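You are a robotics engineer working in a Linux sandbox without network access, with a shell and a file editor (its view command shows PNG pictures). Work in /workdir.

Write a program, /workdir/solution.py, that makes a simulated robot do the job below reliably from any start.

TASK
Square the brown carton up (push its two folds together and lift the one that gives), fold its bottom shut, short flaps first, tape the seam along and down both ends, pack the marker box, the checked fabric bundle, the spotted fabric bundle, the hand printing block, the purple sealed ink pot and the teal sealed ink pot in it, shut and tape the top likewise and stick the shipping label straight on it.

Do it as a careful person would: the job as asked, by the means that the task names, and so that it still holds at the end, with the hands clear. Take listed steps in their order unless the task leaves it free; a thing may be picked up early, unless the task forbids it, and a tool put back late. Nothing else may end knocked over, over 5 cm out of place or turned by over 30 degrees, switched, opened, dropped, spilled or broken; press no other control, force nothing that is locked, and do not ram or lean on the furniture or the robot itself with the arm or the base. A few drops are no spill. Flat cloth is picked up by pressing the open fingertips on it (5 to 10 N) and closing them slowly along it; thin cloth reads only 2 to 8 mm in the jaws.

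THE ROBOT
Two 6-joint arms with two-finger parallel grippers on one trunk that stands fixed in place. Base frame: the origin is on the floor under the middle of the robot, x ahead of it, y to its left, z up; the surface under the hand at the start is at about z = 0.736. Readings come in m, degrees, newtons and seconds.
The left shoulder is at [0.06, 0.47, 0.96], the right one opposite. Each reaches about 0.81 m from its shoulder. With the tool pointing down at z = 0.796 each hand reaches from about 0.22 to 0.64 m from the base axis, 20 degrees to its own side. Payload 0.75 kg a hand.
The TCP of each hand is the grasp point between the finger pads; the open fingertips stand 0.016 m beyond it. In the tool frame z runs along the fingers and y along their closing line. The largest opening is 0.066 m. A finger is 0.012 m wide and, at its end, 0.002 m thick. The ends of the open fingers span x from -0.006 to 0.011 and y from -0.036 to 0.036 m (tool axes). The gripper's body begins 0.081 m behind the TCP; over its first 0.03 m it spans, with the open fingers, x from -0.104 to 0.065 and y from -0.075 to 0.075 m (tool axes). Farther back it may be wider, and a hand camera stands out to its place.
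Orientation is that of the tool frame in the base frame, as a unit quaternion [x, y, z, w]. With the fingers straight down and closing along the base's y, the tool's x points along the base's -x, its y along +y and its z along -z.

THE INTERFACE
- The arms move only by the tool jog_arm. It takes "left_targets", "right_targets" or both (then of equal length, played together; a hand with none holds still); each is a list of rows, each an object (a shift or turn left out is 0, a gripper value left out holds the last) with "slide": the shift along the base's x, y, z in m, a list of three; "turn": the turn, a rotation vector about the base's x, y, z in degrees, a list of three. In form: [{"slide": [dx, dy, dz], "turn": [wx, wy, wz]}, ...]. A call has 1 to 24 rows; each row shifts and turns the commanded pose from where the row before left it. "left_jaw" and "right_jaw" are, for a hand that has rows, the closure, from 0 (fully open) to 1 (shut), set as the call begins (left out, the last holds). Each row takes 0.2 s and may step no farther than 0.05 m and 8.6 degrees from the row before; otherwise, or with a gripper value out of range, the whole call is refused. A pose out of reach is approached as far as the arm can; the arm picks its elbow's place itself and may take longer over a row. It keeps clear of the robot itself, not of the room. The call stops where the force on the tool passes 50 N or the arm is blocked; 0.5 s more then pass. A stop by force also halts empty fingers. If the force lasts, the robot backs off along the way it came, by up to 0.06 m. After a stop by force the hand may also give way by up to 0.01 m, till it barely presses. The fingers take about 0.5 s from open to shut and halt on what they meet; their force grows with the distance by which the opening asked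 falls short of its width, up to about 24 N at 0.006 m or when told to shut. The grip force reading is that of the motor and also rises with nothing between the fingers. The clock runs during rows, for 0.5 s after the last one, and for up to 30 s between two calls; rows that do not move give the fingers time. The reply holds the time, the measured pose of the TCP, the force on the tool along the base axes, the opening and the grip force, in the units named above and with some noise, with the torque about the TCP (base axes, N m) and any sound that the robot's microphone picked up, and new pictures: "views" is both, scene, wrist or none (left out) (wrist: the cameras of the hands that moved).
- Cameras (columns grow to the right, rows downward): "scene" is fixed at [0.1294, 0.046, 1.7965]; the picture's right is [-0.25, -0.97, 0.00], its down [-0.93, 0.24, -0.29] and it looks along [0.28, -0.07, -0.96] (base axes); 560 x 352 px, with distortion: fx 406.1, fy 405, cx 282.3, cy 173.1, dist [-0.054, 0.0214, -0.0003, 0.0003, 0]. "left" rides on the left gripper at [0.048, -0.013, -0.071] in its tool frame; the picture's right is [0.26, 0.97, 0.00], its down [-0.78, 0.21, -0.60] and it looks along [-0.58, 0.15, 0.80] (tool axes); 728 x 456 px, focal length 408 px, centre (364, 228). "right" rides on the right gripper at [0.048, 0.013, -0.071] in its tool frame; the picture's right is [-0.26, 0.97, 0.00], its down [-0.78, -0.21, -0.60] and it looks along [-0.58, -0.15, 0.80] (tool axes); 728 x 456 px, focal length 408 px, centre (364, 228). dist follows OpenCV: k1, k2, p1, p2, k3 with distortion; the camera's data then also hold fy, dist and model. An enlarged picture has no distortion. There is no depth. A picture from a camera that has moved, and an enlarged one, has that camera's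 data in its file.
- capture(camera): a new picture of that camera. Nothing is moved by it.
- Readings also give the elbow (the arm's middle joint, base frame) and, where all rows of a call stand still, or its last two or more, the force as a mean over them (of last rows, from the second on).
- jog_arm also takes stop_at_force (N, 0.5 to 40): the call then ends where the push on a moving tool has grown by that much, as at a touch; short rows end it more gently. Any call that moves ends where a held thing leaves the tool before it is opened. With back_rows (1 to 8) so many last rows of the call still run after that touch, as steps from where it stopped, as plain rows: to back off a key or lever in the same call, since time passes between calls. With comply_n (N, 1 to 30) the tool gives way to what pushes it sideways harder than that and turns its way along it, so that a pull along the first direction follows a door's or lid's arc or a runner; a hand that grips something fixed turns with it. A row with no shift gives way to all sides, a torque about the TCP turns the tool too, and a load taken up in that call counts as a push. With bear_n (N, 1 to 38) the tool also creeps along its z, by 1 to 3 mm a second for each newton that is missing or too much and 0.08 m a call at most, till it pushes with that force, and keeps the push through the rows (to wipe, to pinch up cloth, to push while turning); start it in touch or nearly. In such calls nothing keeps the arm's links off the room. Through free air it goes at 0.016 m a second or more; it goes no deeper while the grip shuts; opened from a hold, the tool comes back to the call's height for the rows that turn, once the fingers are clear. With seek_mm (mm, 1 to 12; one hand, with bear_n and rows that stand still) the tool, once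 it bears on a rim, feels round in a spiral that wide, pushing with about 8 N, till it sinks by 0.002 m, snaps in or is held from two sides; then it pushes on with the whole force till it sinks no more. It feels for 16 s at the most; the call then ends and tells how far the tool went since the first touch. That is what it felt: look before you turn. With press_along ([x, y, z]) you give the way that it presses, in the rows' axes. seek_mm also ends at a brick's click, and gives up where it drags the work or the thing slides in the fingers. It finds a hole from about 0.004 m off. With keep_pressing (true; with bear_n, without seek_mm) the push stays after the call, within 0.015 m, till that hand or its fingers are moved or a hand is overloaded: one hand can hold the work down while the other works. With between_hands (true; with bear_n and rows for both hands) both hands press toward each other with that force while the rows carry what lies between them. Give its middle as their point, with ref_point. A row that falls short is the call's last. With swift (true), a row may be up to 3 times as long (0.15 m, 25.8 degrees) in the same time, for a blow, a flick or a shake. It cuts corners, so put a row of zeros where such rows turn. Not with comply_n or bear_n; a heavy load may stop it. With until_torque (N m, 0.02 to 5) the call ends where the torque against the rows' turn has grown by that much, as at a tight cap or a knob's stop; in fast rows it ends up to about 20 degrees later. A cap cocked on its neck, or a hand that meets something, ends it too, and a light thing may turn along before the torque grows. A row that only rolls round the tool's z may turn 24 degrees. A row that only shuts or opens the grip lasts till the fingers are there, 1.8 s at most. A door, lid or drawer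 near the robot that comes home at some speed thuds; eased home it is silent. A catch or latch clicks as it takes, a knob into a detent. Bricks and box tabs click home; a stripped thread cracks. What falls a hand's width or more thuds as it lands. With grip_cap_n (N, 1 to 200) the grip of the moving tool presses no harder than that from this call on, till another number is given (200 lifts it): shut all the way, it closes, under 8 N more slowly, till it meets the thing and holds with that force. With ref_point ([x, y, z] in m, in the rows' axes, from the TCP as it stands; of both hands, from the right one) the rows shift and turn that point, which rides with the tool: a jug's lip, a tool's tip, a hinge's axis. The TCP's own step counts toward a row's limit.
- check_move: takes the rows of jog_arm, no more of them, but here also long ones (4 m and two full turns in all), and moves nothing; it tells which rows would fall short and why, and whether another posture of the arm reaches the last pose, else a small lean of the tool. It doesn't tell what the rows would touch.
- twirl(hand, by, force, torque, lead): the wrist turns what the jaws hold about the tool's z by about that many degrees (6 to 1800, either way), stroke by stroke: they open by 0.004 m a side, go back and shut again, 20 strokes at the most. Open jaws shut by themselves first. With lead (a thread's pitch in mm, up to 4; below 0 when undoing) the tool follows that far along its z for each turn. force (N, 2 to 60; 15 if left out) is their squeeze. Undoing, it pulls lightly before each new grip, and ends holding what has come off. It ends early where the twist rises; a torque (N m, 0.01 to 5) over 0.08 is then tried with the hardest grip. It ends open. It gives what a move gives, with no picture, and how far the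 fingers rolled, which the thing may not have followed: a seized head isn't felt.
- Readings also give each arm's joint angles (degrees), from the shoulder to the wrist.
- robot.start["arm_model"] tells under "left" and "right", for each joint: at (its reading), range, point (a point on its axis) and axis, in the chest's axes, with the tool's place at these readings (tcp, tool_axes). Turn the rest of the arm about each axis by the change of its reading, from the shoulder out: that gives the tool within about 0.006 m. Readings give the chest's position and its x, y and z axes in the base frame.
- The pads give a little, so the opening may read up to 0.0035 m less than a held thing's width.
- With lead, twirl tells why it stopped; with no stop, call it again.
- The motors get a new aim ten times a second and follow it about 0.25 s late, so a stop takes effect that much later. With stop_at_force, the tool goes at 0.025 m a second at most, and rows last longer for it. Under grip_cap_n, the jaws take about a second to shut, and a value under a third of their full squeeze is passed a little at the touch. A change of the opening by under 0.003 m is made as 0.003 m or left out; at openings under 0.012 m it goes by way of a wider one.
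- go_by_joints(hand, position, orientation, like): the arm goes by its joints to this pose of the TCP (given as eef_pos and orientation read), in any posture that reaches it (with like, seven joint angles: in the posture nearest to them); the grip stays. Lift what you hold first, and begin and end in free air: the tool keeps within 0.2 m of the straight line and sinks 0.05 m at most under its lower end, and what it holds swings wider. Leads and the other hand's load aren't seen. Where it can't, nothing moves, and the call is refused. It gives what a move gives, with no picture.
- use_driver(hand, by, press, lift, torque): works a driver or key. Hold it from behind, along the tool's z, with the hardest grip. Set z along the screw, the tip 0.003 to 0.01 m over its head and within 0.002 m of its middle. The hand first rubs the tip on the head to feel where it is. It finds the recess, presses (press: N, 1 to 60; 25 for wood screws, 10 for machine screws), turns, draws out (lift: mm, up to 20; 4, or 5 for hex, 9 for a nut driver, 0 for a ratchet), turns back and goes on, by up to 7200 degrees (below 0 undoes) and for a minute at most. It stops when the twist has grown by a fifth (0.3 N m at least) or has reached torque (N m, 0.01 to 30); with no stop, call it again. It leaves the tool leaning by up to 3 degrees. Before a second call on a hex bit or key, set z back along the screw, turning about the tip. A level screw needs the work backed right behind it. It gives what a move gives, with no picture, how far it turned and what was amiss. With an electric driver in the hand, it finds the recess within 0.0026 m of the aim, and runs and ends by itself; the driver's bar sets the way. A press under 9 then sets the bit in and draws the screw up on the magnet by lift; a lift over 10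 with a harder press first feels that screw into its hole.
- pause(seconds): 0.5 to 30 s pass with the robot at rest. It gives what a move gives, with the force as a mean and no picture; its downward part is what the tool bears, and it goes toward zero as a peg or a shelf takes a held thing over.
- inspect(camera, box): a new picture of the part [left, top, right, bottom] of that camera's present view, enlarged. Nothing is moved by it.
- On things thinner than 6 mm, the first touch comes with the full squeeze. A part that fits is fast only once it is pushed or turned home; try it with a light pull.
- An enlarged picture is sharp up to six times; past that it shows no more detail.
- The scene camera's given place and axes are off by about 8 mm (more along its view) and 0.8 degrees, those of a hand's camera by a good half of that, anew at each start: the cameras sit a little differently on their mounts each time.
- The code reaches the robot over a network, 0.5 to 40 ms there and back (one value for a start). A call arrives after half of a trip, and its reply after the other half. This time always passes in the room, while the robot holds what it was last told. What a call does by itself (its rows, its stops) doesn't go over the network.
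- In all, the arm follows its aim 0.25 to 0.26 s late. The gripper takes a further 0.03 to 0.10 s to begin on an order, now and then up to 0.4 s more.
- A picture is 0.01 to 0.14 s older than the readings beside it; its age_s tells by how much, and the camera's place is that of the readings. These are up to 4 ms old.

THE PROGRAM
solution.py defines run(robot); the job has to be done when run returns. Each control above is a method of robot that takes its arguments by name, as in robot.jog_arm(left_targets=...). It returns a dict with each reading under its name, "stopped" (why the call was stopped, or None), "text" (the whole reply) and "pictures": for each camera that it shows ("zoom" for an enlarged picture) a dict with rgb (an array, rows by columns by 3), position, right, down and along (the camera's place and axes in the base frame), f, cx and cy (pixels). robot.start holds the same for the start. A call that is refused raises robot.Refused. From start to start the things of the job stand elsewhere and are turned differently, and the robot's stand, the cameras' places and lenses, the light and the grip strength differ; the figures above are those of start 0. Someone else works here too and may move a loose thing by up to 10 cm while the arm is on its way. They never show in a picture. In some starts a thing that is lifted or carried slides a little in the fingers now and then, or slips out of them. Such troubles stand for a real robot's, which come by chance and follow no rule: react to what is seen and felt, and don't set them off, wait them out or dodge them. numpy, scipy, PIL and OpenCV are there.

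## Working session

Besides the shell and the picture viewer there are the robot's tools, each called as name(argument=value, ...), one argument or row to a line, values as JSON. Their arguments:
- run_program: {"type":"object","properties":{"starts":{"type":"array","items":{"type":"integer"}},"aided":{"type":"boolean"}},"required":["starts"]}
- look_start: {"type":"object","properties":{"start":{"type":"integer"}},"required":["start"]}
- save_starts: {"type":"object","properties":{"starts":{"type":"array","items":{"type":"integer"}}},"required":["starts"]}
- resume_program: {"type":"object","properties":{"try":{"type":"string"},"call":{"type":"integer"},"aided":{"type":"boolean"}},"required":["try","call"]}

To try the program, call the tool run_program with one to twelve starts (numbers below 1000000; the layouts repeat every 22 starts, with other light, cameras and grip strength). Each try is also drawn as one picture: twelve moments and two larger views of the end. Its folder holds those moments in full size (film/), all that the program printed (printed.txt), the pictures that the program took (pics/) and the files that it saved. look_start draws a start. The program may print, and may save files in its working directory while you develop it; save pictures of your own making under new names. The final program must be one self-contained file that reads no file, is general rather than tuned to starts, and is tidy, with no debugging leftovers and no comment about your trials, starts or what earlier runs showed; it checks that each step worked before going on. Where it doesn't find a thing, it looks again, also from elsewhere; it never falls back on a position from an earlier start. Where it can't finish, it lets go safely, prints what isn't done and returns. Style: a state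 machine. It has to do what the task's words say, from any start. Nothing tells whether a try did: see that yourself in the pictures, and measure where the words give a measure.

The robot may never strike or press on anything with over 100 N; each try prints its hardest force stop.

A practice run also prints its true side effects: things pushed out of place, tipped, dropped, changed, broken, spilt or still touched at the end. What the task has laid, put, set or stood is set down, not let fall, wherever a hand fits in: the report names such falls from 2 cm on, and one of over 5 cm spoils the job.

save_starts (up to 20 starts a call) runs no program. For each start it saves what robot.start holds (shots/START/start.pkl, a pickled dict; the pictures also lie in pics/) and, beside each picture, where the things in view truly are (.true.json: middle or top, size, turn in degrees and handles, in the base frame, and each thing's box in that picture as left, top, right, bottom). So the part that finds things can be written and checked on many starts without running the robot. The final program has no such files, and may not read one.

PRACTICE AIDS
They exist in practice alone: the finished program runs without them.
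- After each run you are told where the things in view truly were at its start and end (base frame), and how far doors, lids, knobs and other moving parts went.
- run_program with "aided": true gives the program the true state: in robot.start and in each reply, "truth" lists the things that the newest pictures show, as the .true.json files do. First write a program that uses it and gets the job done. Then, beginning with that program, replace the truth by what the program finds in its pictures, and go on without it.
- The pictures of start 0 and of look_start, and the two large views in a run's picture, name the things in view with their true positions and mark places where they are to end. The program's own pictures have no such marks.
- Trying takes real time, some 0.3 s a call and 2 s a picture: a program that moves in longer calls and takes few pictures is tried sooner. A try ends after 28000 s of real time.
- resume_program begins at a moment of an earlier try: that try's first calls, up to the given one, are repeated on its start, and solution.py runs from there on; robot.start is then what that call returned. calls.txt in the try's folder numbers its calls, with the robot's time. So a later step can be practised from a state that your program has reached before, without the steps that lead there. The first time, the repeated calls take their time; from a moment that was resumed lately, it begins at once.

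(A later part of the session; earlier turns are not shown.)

```bash
cd /workdir && cat src/40_sight.py src/45_things.py
```

```text
# ------------------------------------------------------------------- sight
# A thing is a list of convex pieces and a set of colours. It is found by moving its outline about until that
# covers as much of its colours, and as little of the table, as it can.

TABLE = 0.736


def brick(low, high):
    return np.array(list(itertools.product(*zip(low, high))), float)


WORKING_PLACE = brick((0.3, -0.4, TABLE), (0.6, 0.4, TABLE + 0.12))


def drum(x, y, radius, low, high):
    return np.array([vec(x, y, z) + radius * heading(a) for a in range(0, 360, 15) for z in (low, high)])


def widened(pieces, margin):
    return [np.vstack([piece + margin * heading(a) for a in range(0, 360, 60)]) for piece in pieces]


def outline(view, pieces):
    mask = np.zeros(view.rgb.shape[:2], np.uint8)
    for piece in pieces:
        ahead = piece[view.pose.local(piece)[:, 2] > 0.01]
        if len(ahead):
            cv2.fillConvexPoly(mask, cv2.convexHull(np.int32(np.clip(view.project(ahead), -4000, 4000) * 16)), 1, shift=4)
    return mask


def hidden(view, pieces, behind):
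    """How much of some pieces' outline others cover."""
    region = outline(view, pieces)
    return np.count_nonzero(region & outline(view, behind)) / max(np.count_nonzero(region), 1)


def fit(views, colours, shape, guess, steps, stiffness=0.0, doubt=0.0):
    """The numbers, near a guess, for which `shape` gives the pieces that fit the views best; `stiffness` is the
    cost of a step from the guess, and `doubt` that of each pixel covered."""
    evidence = [view.evidence(colours) - doubt for view in views]
    guess, steps = vec(*guess), vec(*steps)

    def misfit(change):
        pieces = shape(*(guess + change * steps))
        covered = sum(float(np.vdot(e, outline(view, pieces))) for view, e in zip(views, evidence))
        return stiffness * change @ change - covered

    change = np.zeros(len(guess))
    for size in (1, -0.6, 0.25):
        simplex = np.vstack([change, change + size * np.eye(len(guess))])
        change = optimize.minimize(misfit, change, method="Nelder-Mead",
                                   options={"initial_simplex": simplex, "xatol": 0.02, "fatol": 5}).x
    return guess + change * steps


def share(view, colours, region):
    """How much of a region of a view shows these colours."""
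    return float(view.painted(*colours)[region > 0].sum() / max(np.count_nonzero(region), 1))


def blobs(view, colours, height, size, count=8):
    """The places at a height where patches of these colours and of about this size show, the clearest first."""
    cell = size / 12
    grid = np.stack(np.meshgrid(np.arange(0.1, 0.95, cell), np.arange(-0.85, 0.85, cell), [height]), -1)[:, :, 0]
    columns, rows = np.float32(view.project(grid)).transpose(2, 0, 1)
    plan = cv2.remap(np.float32(view.painted(*colours)), columns, rows, cv2.INTER_LINEAR)
    patch = cv2.GaussianBlur(plan, (0, 0), 3.5) - cv2.GaussianBlur(plan, (0, 0), 8)
    peaks = (patch == cv2.dilate(patch, np.ones((9, 9)))) & (patch > 0.08)
    return grid[peaks][np.argsort(-patch[peaks])[:count]]


def table_tint(views):
    """How the table's top looks to a camera: it is the least red of the large things there."""
    grid = np.array([(x, y, TABLE) for x in np.arange(0.36, 0.8, 0.01) for y in np.arange(-0.65, 0.5, 0.01)])
    samples = []
    for view in views:
        pixels = view.project(grid)
        columns, rows = np.int32(pixels[view.shows(pixels)]).T
        samples.append(view.shades[rows, columns])
    samples = np.vstack(samples)
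    samples = samples[samples[:, 2] > np.percentile(samples[:, 2], 75) - 0.6]
    tint = np.median(samples[samples[:, 0] < np.percentile(samples[:, 0], 35)], axis=0)
    for _ in range(5):
        tint = np.median(samples[np.linalg.norm(samples[:, :2] - tint[:2], axis=1) < 0.06], axis=0)
    return tint


def table_edge(view, height):
    """The near edge of the table, as a pose on it whose x points across the table."""
    grid = np.stack(np.meshgrid(np.arange(0.1, 0.55, 0.003), np.arange(-0.55, 0.55, 0.01), [0]), -1)[:, :, 0]
    top, options = np.float32(view.painted("table") * np.exp(2 * view.shades[..., 2])), []
    for yaw in np.arange(-20, 20, 0.5):
        columns, rows = np.float32(view.project(placed(0, 0, height, yaw).points(grid))).transpose(2, 0, 1)
        profile = cv2.remap(top, columns, rows, cv2.INTER_LINEAR).mean(0)
        rise = np.convolve(profile, [1, 1, 1, 1, 0, -1, -1, -1, -1], "valid")
        options.append((rise.max(), grid[0, rise.argmax() + 4, 0], yaw))
    _, distance, yaw = max(options)
    return Pose(distance * heading(yaw) + height * UP, rot(UP, yaw))


class Thing:
    """A loose thing. Its pieces are given about its foot, with x along it; `pose` is where it was last seen."""

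    def __init__(self, name, colours, pieces, patch, period, patch_at=(0, 0), least_likeness=0.4):
        self.name, self.colours, self.pieces, self.least_likeness = name, colours, pieces, least_likeness
        self.patch, self.patch_at, self.period = patch, vec(*patch_at, 0), period
        self.low, self.high = np.vstack(pieces).min(0), np.vstack(pieces).max(0)
        self.middle, self.pose = (self.low + self.high) / 2, None

    def at(self, pose):
        return [pose.points(piece) for piece in self.pieces]

    def likeness(self, view, pose):
        """Near 1 where the outline is full of the thing's colours, and neither they nor paper lie round it."""
        inside, wide = outline(view, self.at(pose)), outline(view, widened(self.at(pose), 0.018))
        own = share(view, self.colours, inside)
        return min(2 * own, 0.8 + 0.2 * own) - 1.5 * share(view, (*self.colours, "white"), wide > inside)

    def refine(self, views, pose):
        x, y, yaw = fit(views, self.colours, lambda x, y, yaw: self.at(placed(x, y, pose.p[2], yaw)),
                        (*pose.p[:2], pose.yaw), (0.008, 0.008, 10))
        return placed(x, y, pose.p[2], wrap(yaw, self.period))

    def search(self, view, height, near=None):
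        """The poses, with their origins at a height, where the view seems to show the thing; the likeliest first."""
        options, evidence = [], view.evidence(self.colours)
        for spot in blobs(view, self.colours, height + self.high[2], self.patch):
            if near is None or norm(level(spot - near.p)) < 0.35:
                turns = [placed(*spot[:2], height, yaw) for yaw in range(0, self.period, 15)]
                turns = [pose.moved(-pose.R @ self.patch_at) for pose in turns]
                pose = max(turns, key=lambda pose: np.vdot(evidence, outline(view, self.at(pose))))
                options.append(self.refine([view], pose))
        options = [pose for pose in options if self.likeness(view, pose) > 0.4]
        return sorted(options, key=lambda pose: -self.likeness(view, pose))


class Good(Thing):
    """A thing to pack. `hold` tells where the fingers take it (along it, how high, how wide it is there), how the
    hand leans and how hard it squeezes; `slot` is its pose in the carton."""

    def __init__(self, name, colour, pieces, patch, period, hold, slot):
        super().__init__(name, (colour,), pieces, patch, period)
        self.along, self.height, self.width, self.lean, self.squeeze = hold
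        self.slot, self.gape = placed(*slot), min(self.width + 0.02, WIDE)

    def grip(self, roll=0.0):
        """The hand's pose in the good's frame."""
        return tip_at(vec(self.along, 0, self.height + 0.02 * abs(sin(roll))), rot(X, roll) @ pitched(X, self.lean))

    @property
    def square_grips(self):
        return [self.grip(roll) for roll in (0, 4, -4, 8, -8)]

    @property
    def far_grips(self):
        """Grips that reach farther, as they lean more and may sit askew."""
        along = -0.025 if self.period == 180 else self.along
        return [tip_at(vec(along, 0, self.height + 0.02 * abs(sin(roll))), rot(heading(skew), roll) @ pitched(heading(skew), 34))
                for skew in ((0, 10, -10, 18, -18) if self.period > 15 else (0,)) for roll in (0, 5, -5, 10, -10, 14, -14)]

    def stowed(self):
        """The hand's pose in the carton. It only just fits between the long flaps, so it rolls to reach aside."""
        upright = self.slot.then(self.grip())
        rolled = [upright.swung(upright.at(*TIP), Y, roll) for roll in np.arange(-25, 25, 0.5)]
        hand = min(rolled, key=lambda pose: abs(pose.at(*RAIL)[0]))
        foot = np.vstack(self.pieces) * vec(1, 1, 0)
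        return hand.moved((self.slot.p[2] - hand.then(self.grip().inverse()).points(foot)[:, 2].min()) * UP)


def goods():
    box = [brick((-0.055, -0.0225, 0), (0.055, 0.0225, 0.02))]
    bundle = [brick((-0.049, -0.02, 0.005), (0.049, 0.02, 0.028))]
    block = [brick((-0.024, -0.024, 0.003), (0.024, 0.024, 0.02)), drum(0, 0, 0.011, 0.02, 0.043)]
    pot = [drum(0, 0, 0.022, 0.03, 0.041)]
    return [
        Good("marker box", "blue", box, 0.07, 180, (-0.002, 0.005, 0.045, 25, 5), (0.033, -0.056, 0.007, -90)),
        Good("checked fabric bundle", "pink", bundle, 0.08, 180, (0.024, 0.007, 0.042, 2, 10), (0.036, 0.061, 0.006, -90)),
        Good("spotted fabric bundle", "green", bundle, 0.08, 180, (0.025, 0.007, 0.042, 2, 10), (-0.036, 0.063, 0.006, -90)),
        Good("hand printing block", "card", block, 0.05, 90, (0.004, 0.0255, 0.024, 34, 10), (-0.034, -0.074, 0.007, -96)),
        Good("purple ink pot", "purple", pot, 0.045, 15, (0.004, 0.023, 0.044, 26, 10), (-0.036, -0.018, 0.006, -96)),
        Good("teal ink pot", "teal", pot, 0.045, 15, (0.003, 0.023, 0.044, 22, 10), (0.032, -0.044, 0.027, -90))]


def tape_gun():
    return Thing("tape gun", ("red", "tape"), [GUN_TAPE[0], GUN_RED[0]], 0.11, 360, (-0.1045, 0.059))


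def gun_from_near(pose):
    """The gun's handle and hub alone: in the hand's shadow the roll loses its colour."""
    gun = Thing("tape gun", ("red",), GUN_RED, 0.11, 360)
    gun.pose = pose
    return gun


def shipping_label():
    return Thing("shipping label", ("white",), [brick((-0.057, -0.038, 0), (0.057, 0.038, 0))], 0.09, 180, least_likeness=0.75)


# The gun's frame has its origin in the roller, x from the handle toward the roller and z along the roller's axle.
ROLLER, GUN_HEIGHT, HANDLE, LABEL_HEIGHT = 0.012, 0.029, 0.022, 0.075
FEEDER = [brick((-0.034, -0.059, -LABEL_HEIGHT), (0.086, 0.059, 0)), brick((-0.057, -0.038, -0.005), (0, 0.038, 0))]
GUN_GRIP = tip_at(vec(-0.169, 0.034, -0.024), pitched(X, 43))
GUN_RED = [np.vstack([brick((x, 0.023, -0.012), (-0.165, 0.045, 0.012)) for x in (-0.294, -0.26, -0.23)]),
           drum(-0.1045, 0.059, 0.036, 0.024, 0.024)]
GUN_TAPE = [drum(-0.1045, 0.059, 0.054, -0.024, 0.024),
            np.vstack([drum(0, 0, ROLLER, -0.024, 0.024), drum(-0.06, 0.07, 0.001, -0.024, 0.024)])]


def gun_held(droop=0.0, along=0.0, across=0.0):
    """The gun's pose in the tool frame, once it has tipped about its roll and slid between the fingers.
    As a rule the hand's camera bears on the handle and tips the roller up a little."""
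    return GUN_GRIP.inverse().then(placed(along, 0, across, 0).swung(vec(-0.1, 0, 0), Y, droop - 4))


def label_grip(slant):
    """The hand's pose in the label's frame; it comes from the right, at this angle to the label's length."""
    return tip_at(vec(-0.051, -0.02, 0), frame(heading(slant) * sin(78) - UP * cos(78), -UP))


def hanging_label():
    """The three thirds of the label as they hang from the fingers, in the frame that it was taken in."""
    edges = np.cumsum([vec(-0.057, 0, 0)] + [0.038 * vec(cos(droop), 0, -sin(droop)) for droop in (4, 18, 24)], axis=0)
    held = placed(0, 0, 0, 0).swung(vec(-0.051, -0.02, 0), X, -22)
    return [held.points([edge + y * Y for edge in pair for y in (-0.038, 0.038)]) for pair in zip(edges, edges[1:])]


def gun_taping(y, z, lean):
    """The gun's pose in the frame of the carton's lid, with its roller on the seam's plane."""
    forward, aside = -UP * cos(lean) - Y * sin(lean), -Y * cos(lean) + UP * sin(lean)
    return Pose(vec(0, y, z), np.column_stack([forward, aside, np.cross(forward, aside)]))
```

```bash
cd /workdir && sed -n 1,420p src/60_job.py
```

```text
# ----------------------------------------------------------------- the job

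LYING_X, FOLDING_Y, BEARING, LOADED_REACH = 0.475, -0.045, 15, 0.54


def lifted(side, pose, height, reach=0.575):
    """A hand's pose that much higher, drawn in if need be so that its wrist stays within reach of the shoulder."""
    wrist = pose.at(0, 0, -HAND) + height * UP - shoulder(side)
    surplus = max(norm(level(wrist)) - math.sqrt(reach ** 2 - wrist[2] ** 2), 0)
    return pose.moved(height * UP - surplus * unit(level(wrist)))


def raised(side, q, height, reach=0.575):
    """The same for a posture, with the wrist's joints unchanged."""
    return np.r_[posture(side, lifted(side, tool_pose(side, q), height, reach))[:3], q[3:]]


class Job:
    """A state machine: each state is a method that does one step, checks it and returns the next state. A failed
    check raises Trouble; each stage of the job names a state that then sees how things stand and picks up from there."""

    MOST_MISHAPS = 4

    def __init__(self, robot):
        self.rig = Rig(robot)
        self.left, self.right = self.rig.arms
        self.goods, self.gun, self.label = goods(), tape_gun(), shipping_label()
        self.stages = [("find the things", "review_table"),
                       ("square the carton up", "review_tube"),
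                       ("fold and tape its bottom", "review_flaps"),
                       ("turn it over", "review_box"),
                       *((f"pack the {good.name}", "review_good") for good in self.goods),
                       ("fold and tape its top", "review_flaps"),
                       ("stick the label on", "review_label")]
        self.table, self.crease_strength, self.mishaps = TABLE, 1.1, 0
        self.edge = self.carton = self.crease_site = self.standing_sites = self.taping_sites = None
        self.gun_in_hand = self.gun_rest = self.pick = self.slant = None
        self.folds, self.creased, self.rips = OPEN_FLAPS, np.zeros(4), Counter()
        self.gun_dropped = self.levered = self.lid_held = self.label_laid = False

    def run(self):
        state = self.get_ready
        while state:
            state = self.step(state)
        print("Not done: " + "; ".join(task for task, _ in self.stages) if self.stages else "All done.")

    def step(self, state):
        try:
            return state()
        except Trouble as trouble:
            print(f"{state.__name__}: {trouble}")
            self.mishaps += 1
            if self.mishaps <= self.MOST_MISHAPS:
                return getattr(self, self.stages[0][1])
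            return self.give_up if self.mishaps <= self.MOST_MISHAPS + 3 else None

    def end_stage(self):
        self.stages.pop(0)
        self.mishaps, self.creased, self.rips = 0, np.zeros(4), Counter()

    def give_up(self):
        self.put_down_gun()
        self.put_down_good()
        self.withdraw(self.right, self.left)

    # ---- clearing the hands

    def rise(self, arm, height=0.23):
        """Raise a hand's fingertips straight up to a height above the table."""
        arm.relax()
        track = [arm.goal_q]
        for _ in np.arange(arm.goal.at(*TIP)[2], self.table + height, 0.015):
            q = joints_for(arm.side, lifted(arm.side, tool_pose(arm.side, track[-1]), 0.015), track[-1])[0]
            track.append(q if ease(q) > -3 and np.abs(q - track[-1]).max() < 8 else raised(arm.side, track[-1], 0.015))
        self.rig.play({arm: track})

    def withdraw(self, *arms):
        """Let go, back away and park, one hand after the other; a hand that holds the carton goes last."""
        for arm in sorted(arms, key=lambda arm: arm.holds):
            arm.relax()
            if self.levered and arm is self.left:
                self.release_back_flap()
            if np.abs(arm.goal_q - arm.parked).max() > 5:
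                self.rig.hold(arm)
                self.rig.grip({arm: min(arm.opening + 0.016, WIDE)}, grip_cap_n=200)
                for length in (0.06, 0.03):
                    clear = arm.goal.moved(0.01 * UP - length * arm.goal.R[:, 2])
                    if ease(joints_for(arm.side, clear, arm.goal_q)[0]) > -6 and clear.at(0, 0, -HAND)[0] > 0.15:
                        self.rig.move({arm: clear}, speed=0.05)
                        break
                self.rise(arm, 0.32)
                self.rig.park(arm)
            self.rig.go_by_joints(arm, arm.parked)
            self.lid_held &= arm is self.right

    # ---- looking

    def views_of_table(self, arm, thing):
        """One view after another, from the scene camera and from a free hand; first those of where a thing lay."""
        def from_hand(q):
            self.rig.swing({arm: q}, jaws={arm: WIDE})
            view = self.rig.look(arm)
            self.rig.park(arm)
            return view

        if thing.pose:
            yield self.rig.overlook(thing.pose.at(*thing.middle), 0.2)
            way = thing.pose.at(*thing.middle) - shoulder(arm.side)
            turn, nod = np.clip(-arm.side * bearing(way), -15, 35), min(122 - atan2(norm(level(way)) - 0.26, 0.45), 115)
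            yield from_hand(vec(turn, -10, 95, 0, nod, 0))
        for y in (0.35, 0, 0.6, -0.35):
            yield self.rig.overlook(vec(0.48, y * arm.side, self.table), 0.26)
        yield from map(from_hand, SURVEY[[13, 4, 12, 6]])

    def past_carton(self, view):
        """A view in which the carton counts for nothing; the printing block and the tape gun have its colours."""
        elsewhere = outline(view, widened(self.carton.pieces(self.folds), 0.007)) == 0
        for colour in CARD:
            view.colours[colour] &= elsewhere
        return view

    def find(self, thing, arm, height=0.0):
        """Look until a view shows the whole thing and what lies round it; failing that, take the fullest sight."""
        sights = []
        for view in map(self.past_carton, self.views_of_table(arm, thing)):
            for pose in thing.search(view, arm.table + height, thing.pose):
                close = self.past_carton(self.rig.overlook(pose.at(*thing.middle), 0.07 + norm(thing.high - thing.low) / 2))
                pose = thing.refine([view, close], pose)
                whole = view if view.shows(view.project(np.vstack(thing.at(pose))), 15).all() else close
                if thing.likeness(whole, pose) > thing.least_likeness:
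                    sights.append((self.hidden_share(whole, thing, pose), pose))
                    break
            if sights and sights[-1][0] < 0.25:
                break
        if not sights:
            raise Trouble(f"the {thing.name} is not to be seen")
        thing.pose = min(sights, key=lambda sight: sight[0])[1]

    def hidden_share(self, view, thing, pose):
        """How much of a thing the arms hide, and the carton if it lies beyond that."""
        middle, camera = pose.at(*thing.middle), view.pose.p
        beyond = norm(level(middle - camera)) > norm(level(self.carton.middle - camera)) and not self.carton.contains(middle)
        return hidden(view, thing.at(pose), view.arms + (self.carton.pieces(self.folds) if beyond and self.carton.square else []))

    @staticmethod
    def confirm(thing, view, within=0.012):
        """Make sure, with a hand about to take a thing, that it still lies where it was seen; gives its shift."""
        pose = thing.refine([view], thing.pose)
        shift = pose.at(*thing.middle) - thing.pose.at(*thing.middle)
        if share(view, thing.colours, outline(view, thing.at(pose))) < 0.2 or norm(shift) > within:
            raise Trouble(f"the {thing.name} has been moved")
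        return shift

    def confirm_carton(self, folds=OPEN_FLAPS):
        """The same for the carton, however it stands or lies."""
        middle = self.carton.middle
        view = self.rig.overlook(middle, 0.25)

        def pieces(x, y, yaw):
            return self.carton._replace(pose=self.carton.pose.swung(middle, UP, yaw).moved(vec(x, y, 0))).pieces(folds)

        x, y, yaw = fit([view], CARD, pieces, (0, 0, 0), (0.01, 0.01, 4), stiffness=100)
        if math.hypot(x, y) > 0.009 or abs(yaw) > 4:
            raise Trouble("the carton has been moved")

    def check_carton(self, view, pieces):
        region = outline(view, pieces)
        bare = cv2.erode(np.uint8(view.painted("table")), np.ones((7, 7), np.uint8))
        if share(view, CARD, region) < min(0.3, 0.55 - 0.7 * hidden(view, pieces, view.arms)) or bare[region > 0].mean() > 0.03:
            raise Trouble("the carton is not as it should be")

    def spot_carton(self, height):
        """A view of the whole working place, and the middle of the carton in it if its top is so high."""
        view = self.rig.overlook(vec(0.45, 0, self.table), 0.4)
        spots = blobs(view, CARD, self.table + height, 0.35)
        if not len(spots):
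            raise Trouble("the carton is not to be seen")
        return view, spots[0]

    def see_flat_carton(self):
        view, spot = self.spot_carton(0)
        x, y, yaw = fit([view], ("card",), lambda *place: flat_carton(*place, self.table), (*spot[:2], 0), (0.03, 0.03, 12))
        self.carton = Carton(lying(x, y, self.table, yaw, 2), 2, False)
        self.check_carton(view, self.carton.pieces())
        return view

    def see_lying_carton(self, middle, *corner):
        def carton(x, y, yaw, corner=90):
            return Carton(lying(x, y, self.table, yaw, max(corner, 2)), max(corner, 2), self.carton.upright)

        view = self.rig.overlook(middle, 0.28)
        self.carton = carton(*fit([view], CARD, lambda *numbers: carton(*numbers).pieces(),
                                  (*middle[:2], 0, *corner), (0.02, 0.02, 6, 8)[:3 + len(corner)]))
        self.check_carton(view, self.carton.pieces())

    def see_carton(self, folds=OPEN_FLAPS, sheared=False):
        """Find the standing carton near where it was."""
        def carton(x, y, yaw, corner=90):
            return Carton(placed(x, y, self.table, yaw), corner, self.carton.upright)

        view, count = self.rig.overlook(self.carton.middle, 0.23), 3 + sheared
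        if sheared:
            self.carton = max(map(self.carton.sheared, range(15, 100, 5)),
                              key=lambda option: np.vdot(view.evidence(CARD), outline(view, option.pieces(folds))))
        guess, steps = (*self.carton.pose.p[:2], self.carton.pose.yaw, self.carton.corner), (0.012, 0.012, 5, 6)
        self.carton = carton(*fit([view], CARD, lambda *numbers: carton(*numbers).pieces(folds), guess[:count], steps[:count], stiffness=60))
        self.folds = folds
        self.check_carton(view, self.carton.pieces(folds))
        return view

    def stands_at(self, site, shift, turn):
        return norm(level(self.carton.pose.p - site.p)) < shift and abs(self.carton.pose.yaw - site.yaw) < turn

    def stands_for_taping(self):
        """Whether the gun can get round the carton; there is more leeway toward the right shoulder."""
        site = self.taping_sites[self.carton.upright].then(placed(-0.005, -0.007, 0, 1.5))
        return self.stands_at(site, 0.021 + 0.002 * self.mishaps, 4 + 0.5 * self.mishaps)

    # ---- getting ready

    def get_ready(self):
        rig = self.rig
        for arm in rig.arms:
            rig.go_by_joints(arm, READY)
        hand_views = calibrate(rig)
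        view = self.see_flat_carton()
        guess = (*self.carton.middle[:2], bearing(-self.carton.pose.R[:, 2]), TABLE)
        self.table = fit([view] + hand_views[6:12] + hand_views[20:26], ("card",), flat_carton, guess, (0.004, 0.004, 1, 0.006))[3] + 0.002
        self.left.table = self.right.table = self.table
        self.edge = table_edge(view, self.table)
        return self.take_stock

    def take_stock(self):
        """Find all things, and choose where the carton is to stand."""
        for thing in self.goods:
            self.find(thing, self.left)
        self.find(self.gun, self.right, GUN_HEIGHT)
        self.find(self.label, self.right, LABEL_HEIGHT)
        edge = self.edge.at(0, -self.edge.p[1] - 0.08, 0)[0]
        ahead = np.clip(edge + 0.075, 0.41, 0.45) - shoulder(-1)[0]
        self.taping_sites = []
        for reach in (0.548, 0.575):
            aside = min(math.sqrt(reach ** 2 - ahead ** 2), 0.43)
            self.taping_sites.append(placed(*(shoulder(-1)[:2] + (ahead, aside)), self.table, atan2(aside, ahead)))

        near = max(edge + 0.055, 0.35)

        def room(y):
            folds = np.array(list(itertools.product(np.arange(near - 0.14, LYING_X + 0.14, 0.02),
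                                                    (y - 2 * HALF_WIDE, y + 2 * HALF_LONG), [self.table])))
            hands = [self.room_at_folds(vec(x, y, self.table + BOARD), 0) for x in np.linspace(near, LYING_X, 4)]
            return min(self.room(folds), *hands, 0.03) - 0.01 * abs(y + 0.05)

        self.crease_site = vec(near, max(np.arange(-0.15, 0.03, 0.005), key=room), BOARD)
        ahead = np.clip(edge + 0.1, 0.385, 0.42)
        self.standing_sites = [placed(ahead, min(self.crease_site[1] - 0.01, FOLDING_Y), self.table, -4),
                               placed(ahead, 0.6 * (ahead - 0.385), self.table, 2)]
        self.end_stage()
        return self.line_up

    def review_table(self):
        self.withdraw(*self.rig.arms)
        return self.get_ready if self.mishaps > 1 or not self.edge else self.take_stock

    def room(self, points, but=None):
        """How far some points keep from the loose things on the table."""
        return clearance(points, [piece for thing in (*self.goods, self.gun) if thing is not but for piece in thing.at(thing.pose)])

    def room_at_folds(self, crease, yaw):
        return self.room(np.vstack([pose.points(hand_points(WIDE)) for pose in straddle(crease, yaw, 2, 0.008)]))

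    # ---- opening the carton

    def feel_table(self, poses):
        """Lower the outer fingertips onto the table and note its height for each hand."""
        for depth in np.arange(0.003, 0.02, 0.0025):
            self.rig.move({arm: pose.moved(-depth * UP) for arm, pose in poses.items()}, speed=0.02)
            for arm in poses:
                arm.table = arm.pose.at(*arm.push_point)[2]
            poses = {arm: pose for arm, pose in poses.items() if arm.lag()[2] > -0.004}
            if not poses:
                break
        felt = [arm.table for arm in self.rig.arms]
        if poses or np.abs(np.subtract(felt, self.table)).max() > 0.0075:
            self.left.table = self.right.table = self.table
            raise Trouble("the fingers did not come down on the table")
        self.table = np.mean(felt)

    def at_folds(self, crease, yaw, corner=2, gap=0.0):
        return {arm: pose.moved(arm.table * UP) for arm, pose in zip(self.rig.arms, straddle(crease, yaw, corner, gap))}

    def squeeze(self, stations, force, seat=0, speed=0.06):
        """Push the folds together, and toward the crease that the carton rests on, while the hands go through
        stations (crease, yaw, corner); gives their distance."""
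        arms, poses = self.rig.arms, [self.at_folds(*station) for station in stations]
        crease, yaw = stations[-1][:2]
        for arm in arms:
            down_the_wall = unit(crease + arm.table * UP - poses[-1][arm].at(*arm.push_point))
            arm.push = seat * down_the_wall - arm.side * force * heading(yaw + 90)
        self.rig.move({arm: [pose[arm] for pose in poses] for arm in arms}, speed=speed)
        return norm(np.subtract(*(arm.pose.at(*arm.push_point) for arm in arms)))

    def line_up(self):
        """Take the flat carton between the hands, where they have room, and slide it straight before the robot."""
        rig, arms, site = self.rig, self.rig.arms, self.crease_site
        self.see_flat_carton()
        yaw = bearing(-self.carton.pose.R[:, 2])
        crease = level(self.carton.middle) - (HALF_LONG - HALF_WIDE) * heading(yaw + 90) + BOARD * UP

        def stations(along):
            start, end = crease + along * heading(yaw), site + along * X
            return [(start + (end - start) * done, yaw * (1 - done)) for done in np.linspace(0, 1, 6)]

        def room(along):
            return min(0.012, *(self.room_at_folds(p + self.table * UP, turn) for p, turn in stations(along))) - 0.02 * abs(along)

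        way = stations(max(np.arange(-0.1, 0.041, 0.01), key=room))
        crease, end = way[0][0], way[-1][0]
        for arm in arms:
            arm.push_point = TIP + arm.side * WIDE / 2 * Y
        over = self.at_folds(crease + 0.1 * UP, yaw, gap=0.008)
        rig.swing({arm: posture(arm.side, pose) for arm, pose in over.items()}, jaws=dict.fromkeys(arms, WIDE))
        rig.settle(*arms, within=0.002)
        self.confirm_carton()
        rig.move(self.at_folds(crease + 0.01 * UP, yaw, gap=0.008), speed=0.06)
        rig.settle(*arms)
        self.feel_table({arm: pose.moved((arm.table - pose.at(*arm.push_point)[2]) * UP) for arm, pose in over.items()})
        rig.move(self.at_folds(crease + 0.001 * UP, yaw, gap=0.008), speed=0.02)
        rig.move(self.at_folds(crease, yaw), speed=0.02)
        self.squeeze([(crease, yaw)], 4)
        span = self.squeeze(way[1:], 4, speed=0.03)
        if abs(span - 2 * (HALF_LONG + HALF_WIDE)) > 0.013:
            raise Trouble("the carton is not between the hands")
        for arm in arms:
            arm.relax()
        for place in (end + 0.003 * UP, site + 0.004 * UP, site):
            rig.move(self.at_folds(place, 0, gap=0.006), speed=0.03)
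        return self.square_up

    def square_up(self):
        """Push the two folds together, lift them until the carton is square, and lay it down again."""
        rig, arms, site = self.rig, self.rig.arms, self.crease_site

        def squeeze(corners, force, seat=0):
            return self.squeeze([(site, 0, corner) for corner in corners], force, seat)

        rig.settle(*arms)
        flat = [squeeze([2], force) for force in (0, 5, 9)][-1]
        squeeze([6, 12, 18], 9)
        if not any(flat - squeeze([18], force) > 0.002 + 0.00005 * force for force in (14, 18, 22, 25)):
            squeeze([18], 9)
            squeeze([12, 6, 2], 5)
            raise Trouble("the folds do not give")
        for corner, force in ((18, 12), (22, 10), (30, 8)):
            squeeze([corner], force)
        site = vec(LYING_X, *site[1:])
        lack = 0.0
        for corners, force, seat in (([30], 7, 1), ([38], 5, 5), ([50], 3, 7), ([62], 2, 8), ([70, 78], 2, 8), ([87], 2, 8),
                                     ([96], 2, 8), ([87, 78], 2, 8), ([64, 50], 2, 8), ([40], 2, 8)):
            wanting = sum(arm.lag() @ (-arm.side * Y) + 0.001 for arm in arms) / sum(arm.give(Y) for arm in arms)
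            lack = np.clip(lack + 0.7 * wanting, -5, 3)
            squeeze(corners, force + lack, seat)
        for arm in arms:
            arm.relax()
        rig.move({arm: [arm.goal.moved(vec(0, 0.02 * arm.side, 0)), arm.goal.moved(vec(0, 0.06 * arm.side, 0.025))] for arm in arms}, speed=0.05)
        rig.move({arm: arm.goal.moved(0.13 * UP) for arm in arms})
        rig.park(*arms)
        self.see_lying_carton(site + vec(0, 0.05, self.table + 0.05), 30)
        if self.carton.corner < 18:
            raise Trouble("the carton has sprung flat again")
        return self.stand_up

    def stand_up(self):
        """Take the lying carton by the upper flap of its near end and stand it on its far end."""
        rig, right = self.rig, self.right
        square = self.carton.sheared(90)
        pinch = square.back_pinch(-28)
        pinch = pinch.moved((square.back_pinch(0).p[2] - pinch.p[2]) * UP)
        before = pinch.moved(-0.055 * pinch.R[:, 2])
        rig.swing({right: posture(-1, before.moved(0.1 * UP), -1)}, jaws={right: 0.056})
        rig.move({right: before})
        self.confirm_carton()
        rig.move({right: pinch}, speed=0.08)
        rig.grip({right: SHUT})
        rig.move({right: square.back_pinch(-18)}, speed=0.05)
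        self.check_pinch(right)
        site = self.standing_sites[self.carton.upright]
        site = site.moved((right.table - site.p[2]) * UP)
        rig.cross(right, standing_track(right.goal_q, self.carton, site))
        rig.settle(right)
        self.carton = square._replace(pose=site)
        rig.move({right: [self.carton.back_pinch(0).moved(height * UP) for height in (0.008, -0.002)]}, speed=0.03)
        rig.move({right: self.carton.back_pinch(-3).moved(max(-right.lag()[2], 0) * UP)}, speed=0.03)
        self.check_pinch(right)
        self.see_carton(sheared=not self.carton.upright)
        self.end_stage()
        return self.let_go if self.carton.upright else self.crease_walls

    def crease_walls(self):
        """The open tube springs back askew: shear it well past square by its long flaps, so that it stays open."""
        rig, left, right = self.rig, self.left, self.right
        start, back = self.carton, right.goal
        rig.swing({left: posture(1, start.front_pinch.moved(0.07 * UP), -1)}, jaws={left: 0.03})
        rig.settle(left)
        rig.move({left: start.front_pinch}, speed=0.06)
        rig.grip({left: SHUT})
        self.check_pinch(left)

        def shift(corner):
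            y = start.sheared(90).pose.p[1]
            return (np.interp(corner, [min(start.corner, 80), 90, 140], [y, FOLDING_Y, FOLDING_Y + 0.025]) - y) * Y

        for corners, force in (((58, 74, 90), 1.4), ((105, 120, 130, 140), 2.6), ((120, 105, 88), 0)):
            for arm in rig.arms:
                arm.push_point, arm.push = TIP, -arm.side * force * start.pose.R[:, 1]
            rig.move({left: [start.sheared(corner).front_pinch.moved(shift(corner)) for corner in corners],
                      right: [back.moved(shift(corner)) for corner in corners]}, speed=0.06)
        rig.grip({left: 0.03})
```

```bash
cd /workdir && grep -n "class View" -A95 src/10_geometry.py; cat dev/cv.py
```

```text
exec(open('/workdir/dev/tr.py').read().replace("__name__=='__main__'","False"))
def hand_parts(op,skip=0.0):
    P={}
    for s in (1,-1):
        pts=[]
        for d in (skip,0.06,0.065,0.09):
            w,t=np.interp(d,[0,0.065],[0.006,0.027]),np.interp(d,[0,0.06],[0.002,0.027])
            pts+=[(0.0025*(1-d/0.09)+x,s*(op/2+y),d) for x in (-w,w) for y in (0,t)]
        P['f+' if s>0 else 'f-']=pts
    P['rail']=brick((-0.018,-0.075,0.09),(0.018,0.075,0.114)); P['cam']=brick((0.03,-0.026,0.086),(0.064,0.026,0.108))
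    P['block']=[(x,y,d) for x,d in ((-0.106,0.112),(-0.115,0.133),(-0.075,0.152),(-0.03,0.125),(-0.03,0.15)) for y in (-0.024,0.024)]
    P['wrist']=brick((-0.038,-0.032,0.114),(0.03,0.032,0.24))
    return {k:np.array(v,float)*vec(1,1,-1)+TIP*UP for k,v in P.items()}
_c=np.array([heading(a) for a in range(0,360,3)]); _r=np.random.default_rng(0).normal(size=(500,3))
DIRS=np.vstack([_c,_c[:,[2,0,1]],_c[:,[1,2,0]],_r/np.linalg.norm(_r,axis=1)[:,None]])
def cgap(A,B,R=np.eye(3)):
    U=DIRS@R.T; return ((A@U.T).min(0)-(B@U.T).max(0)).max()
def carton_parts(c,folds):
    P={}
    for n,f,a in zip('LRBF',c.flaps,folds):
        ax=lambda a:np.column_stack([f.axis,f.outward(a),np.cross(f.axis,f.outward(a))])
        if a is not None: P[n]=(f.sheet(a,FLAP),ax(a))
        P[n+'w']=(f.sheet(0,-c.pose.local(f.hinge)[2]),ax(0))
    return P
def worst(pose,op,parts,skip=0.02,ignore=()):
    H={k:pose.points(v) for k,v in hand_parts(op,skip).items()}; best=(9,'')
    for n,(B,R) in parts.items():
        U=DIRS@R.T; m=(B@U.T).max(0)
        for k,A in H.items():
            if k+n in ignore or k[0]+n in ignore: continue
            g=((A@U.T).min(0)-m).max()
            if g<best[0]: best=(g,k+n)
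    return best
def w(*a,**k): g,n=worst(*a,**k); return f'{g*1000:.0f}{n}'
```

```bash
cd /workdir && grep -n "class View" src/*.py; sed -n '/^class View/,/^class Arm/p' src/20_rig.py; sed -n '/def overlook/,/^    def [a-z]*(self.*):$/p' src/20_rig.py | head -40;  ls . dev tmp | head -150; cat cv.py 2>/dev/null
```

```text
src/20_rig.py:11:class View:
class View:
    """A picture, the pose of its camera (axes: right, down, along), how the table looks to that camera, and the
    pieces of the arms that may be in the way."""

    def __init__(self, picture, pose, tint=None, arms=()):
        self.rgb, self.pose, self.tint, self.arms = picture["rgb"], pose, tint, list(arms)
        self.f = vec(picture["f"], picture.get("fy") or picture["f"])
        self.centre = vec(picture["cx"], picture["cy"]) - 0.5
        self.dist = picture.get("dist")

    def project(self, points):
        d = self.pose.local(points)
        xy = d[..., :2] / np.maximum(d[..., 2:], 1e-3)
        if self.dist is not None:
            r2 = (xy ** 2).sum(-1, keepdims=True)
            xy = xy * (1 + r2 * (self.dist[0] + r2 * self.dist[1]))
        return self.centre + self.f * xy

    def rays(self, pixels):
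        xy = (np.asarray(pixels, float) - self.centre) / self.f
        if self.dist is not None:
            r2 = (xy ** 2).sum(-1, keepdims=True)
            xy = xy / (1 + r2 * (self.dist[0] + r2 * self.dist[1]))
        return np.concatenate([xy, np.ones_like(xy[..., :1])], -1) @ self.pose.R.T

    def at_height(self, pixels, z):
        rays = self.rays(pixels)
        return self.pose.p + rays * ((z - self.pose.p[2]) / rays[..., 2:])

    def shows(self, pixels, border=2):
        rows, columns = self.rgb.shape[:2]
        return ((pixels >= border) & (pixels <= vec(columns, rows) - 1 - border)).all(-1)

    @cached_property
    def shades(self):
        """Each pixel's two colour numbers and its log brightness."""
        red, green, blue = cv2.split(np.log(cv2.GaussianBlur(np.float32(self.rgb), (0, 0), 0.8) + 4))
        return np.dstack([red - green, blue - green, green])

    def shades_at(self, points):
        columns, rows = np.int32(np.clip(self.project(points), 0, vec(*self.rgb.shape[1::-1]) - 1)).T
        return self.shades[rows, columns]

    @cached_property
    def colours(self):
        shades = self.shades - self.tint
        nearest = np.argmin([((shades[..., :2] - colour) ** 2).sum(-1) for colour in PALETTE.values()], axis=0)
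        colours = {name: nearest == index for index, name in enumerate(PALETTE)}
        colours["table"] &= shades[..., 2] > -0.8
        paper = np.uint8(colours["grey"] & (shades[..., 2] > 0))
        colours["white"] = cv2.morphologyEx(paper, cv2.MORPH_CLOSE, np.ones((7, 7), np.uint8)) > 0
        return colours

    def painted(self, *names):
        return np.any([self.colours[name] for name in names], axis=0)

    def evidence(self, colours):
        return np.float32(self.painted(*colours)) - np.float32(self.painted("table"))


def stated_pose(picture):
    u, _, vt = np.linalg.svd(np.column_stack([picture["right"], picture["down"], picture["along"]]))
    return Pose(np.array(picture["position"], float), u @ vt)


def scene_camera(stated, error):
    return Pose(stated.p + error[:3], turned(error[3:]) @ stated.R)


def hand_camera(side, q, stated, error):
    """Where a hand's camera truly is; `error` holds the joints' zero errors and the shift and turn of its mount."""
    on_tool = tool_pose(side, q).inverse().then(stated)
    return tool_pose(side, q + error[:6]).then(Pose(on_tool.p + error[6:9], turned(error[9:]) @ on_tool.R))


# -------------------------------------------------------------------- arms

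class Arm:
    def overlook(self, centre, radius):
        return self.view_of(self.enlarge(centre, radius))
.:
__pycache__
cal
dev
montage.py
pics
runs
shots
solution.py
src
src_081
src_097
src_103
src_106
src_110
src_114
src_128
src_133
src_135
src_136
src_old
start0
tmp

dev:
ana.py
arg.py
b0.py
b1.py
b2.py
b3.py
b4.py
b5.py
b6.py
b7.py
base.py
brief.py
c1.py
c2.py
col.py
cv.py
dry.py
dryall.py
e1.py
e2.py
e3.py
e4.py
e5.py
ed.py
explore.py
f0.py
f1.py
f2.py
f3.py
fine.py
fit.py
forces.py
from.sh
g1.py
g2.py
g3.py
gun.py
hooks.py
jobhooks.py
k1.py
l1.py
l2.py
last.sh
lay.py
lib.py
m1.py
mk.sh
moved.sh
p1.py
pick_poses.py
q1.py
q2.py
q3.py
q4.py
rl.py
s1.py
s2.py
s3.py
s4.py
s5.py
sfm.py
sheet.sh
slots.py
sq.py
sum.sh
sway.py
t.py
t0.py
t1.py
t2.py
t3.py
t4.py
t5.py
tf.py
tr.py
u1.py
u2.py
x.py
x1.py
x_ends.py
x_ramp.py
x_skew.py

tmp:
45.bak
a.py
a0
a1
a16.png
a19.png
a7.png
b.py
b2.py
c.py
cams.py
d.py
d2.py
d3.py
e.py
e1.py
e110.py
e111.py
e112.py
e113.py
e2.py
e3.py
e4.py
e5.py
e6.py
e7.py
e8.py
e9.py
ed1.py
ed2.py
ed3.py
f1.py
f2.py
f3.py
f4.py
f5.py
f6.py
g.py
g196.png
g2.py
```

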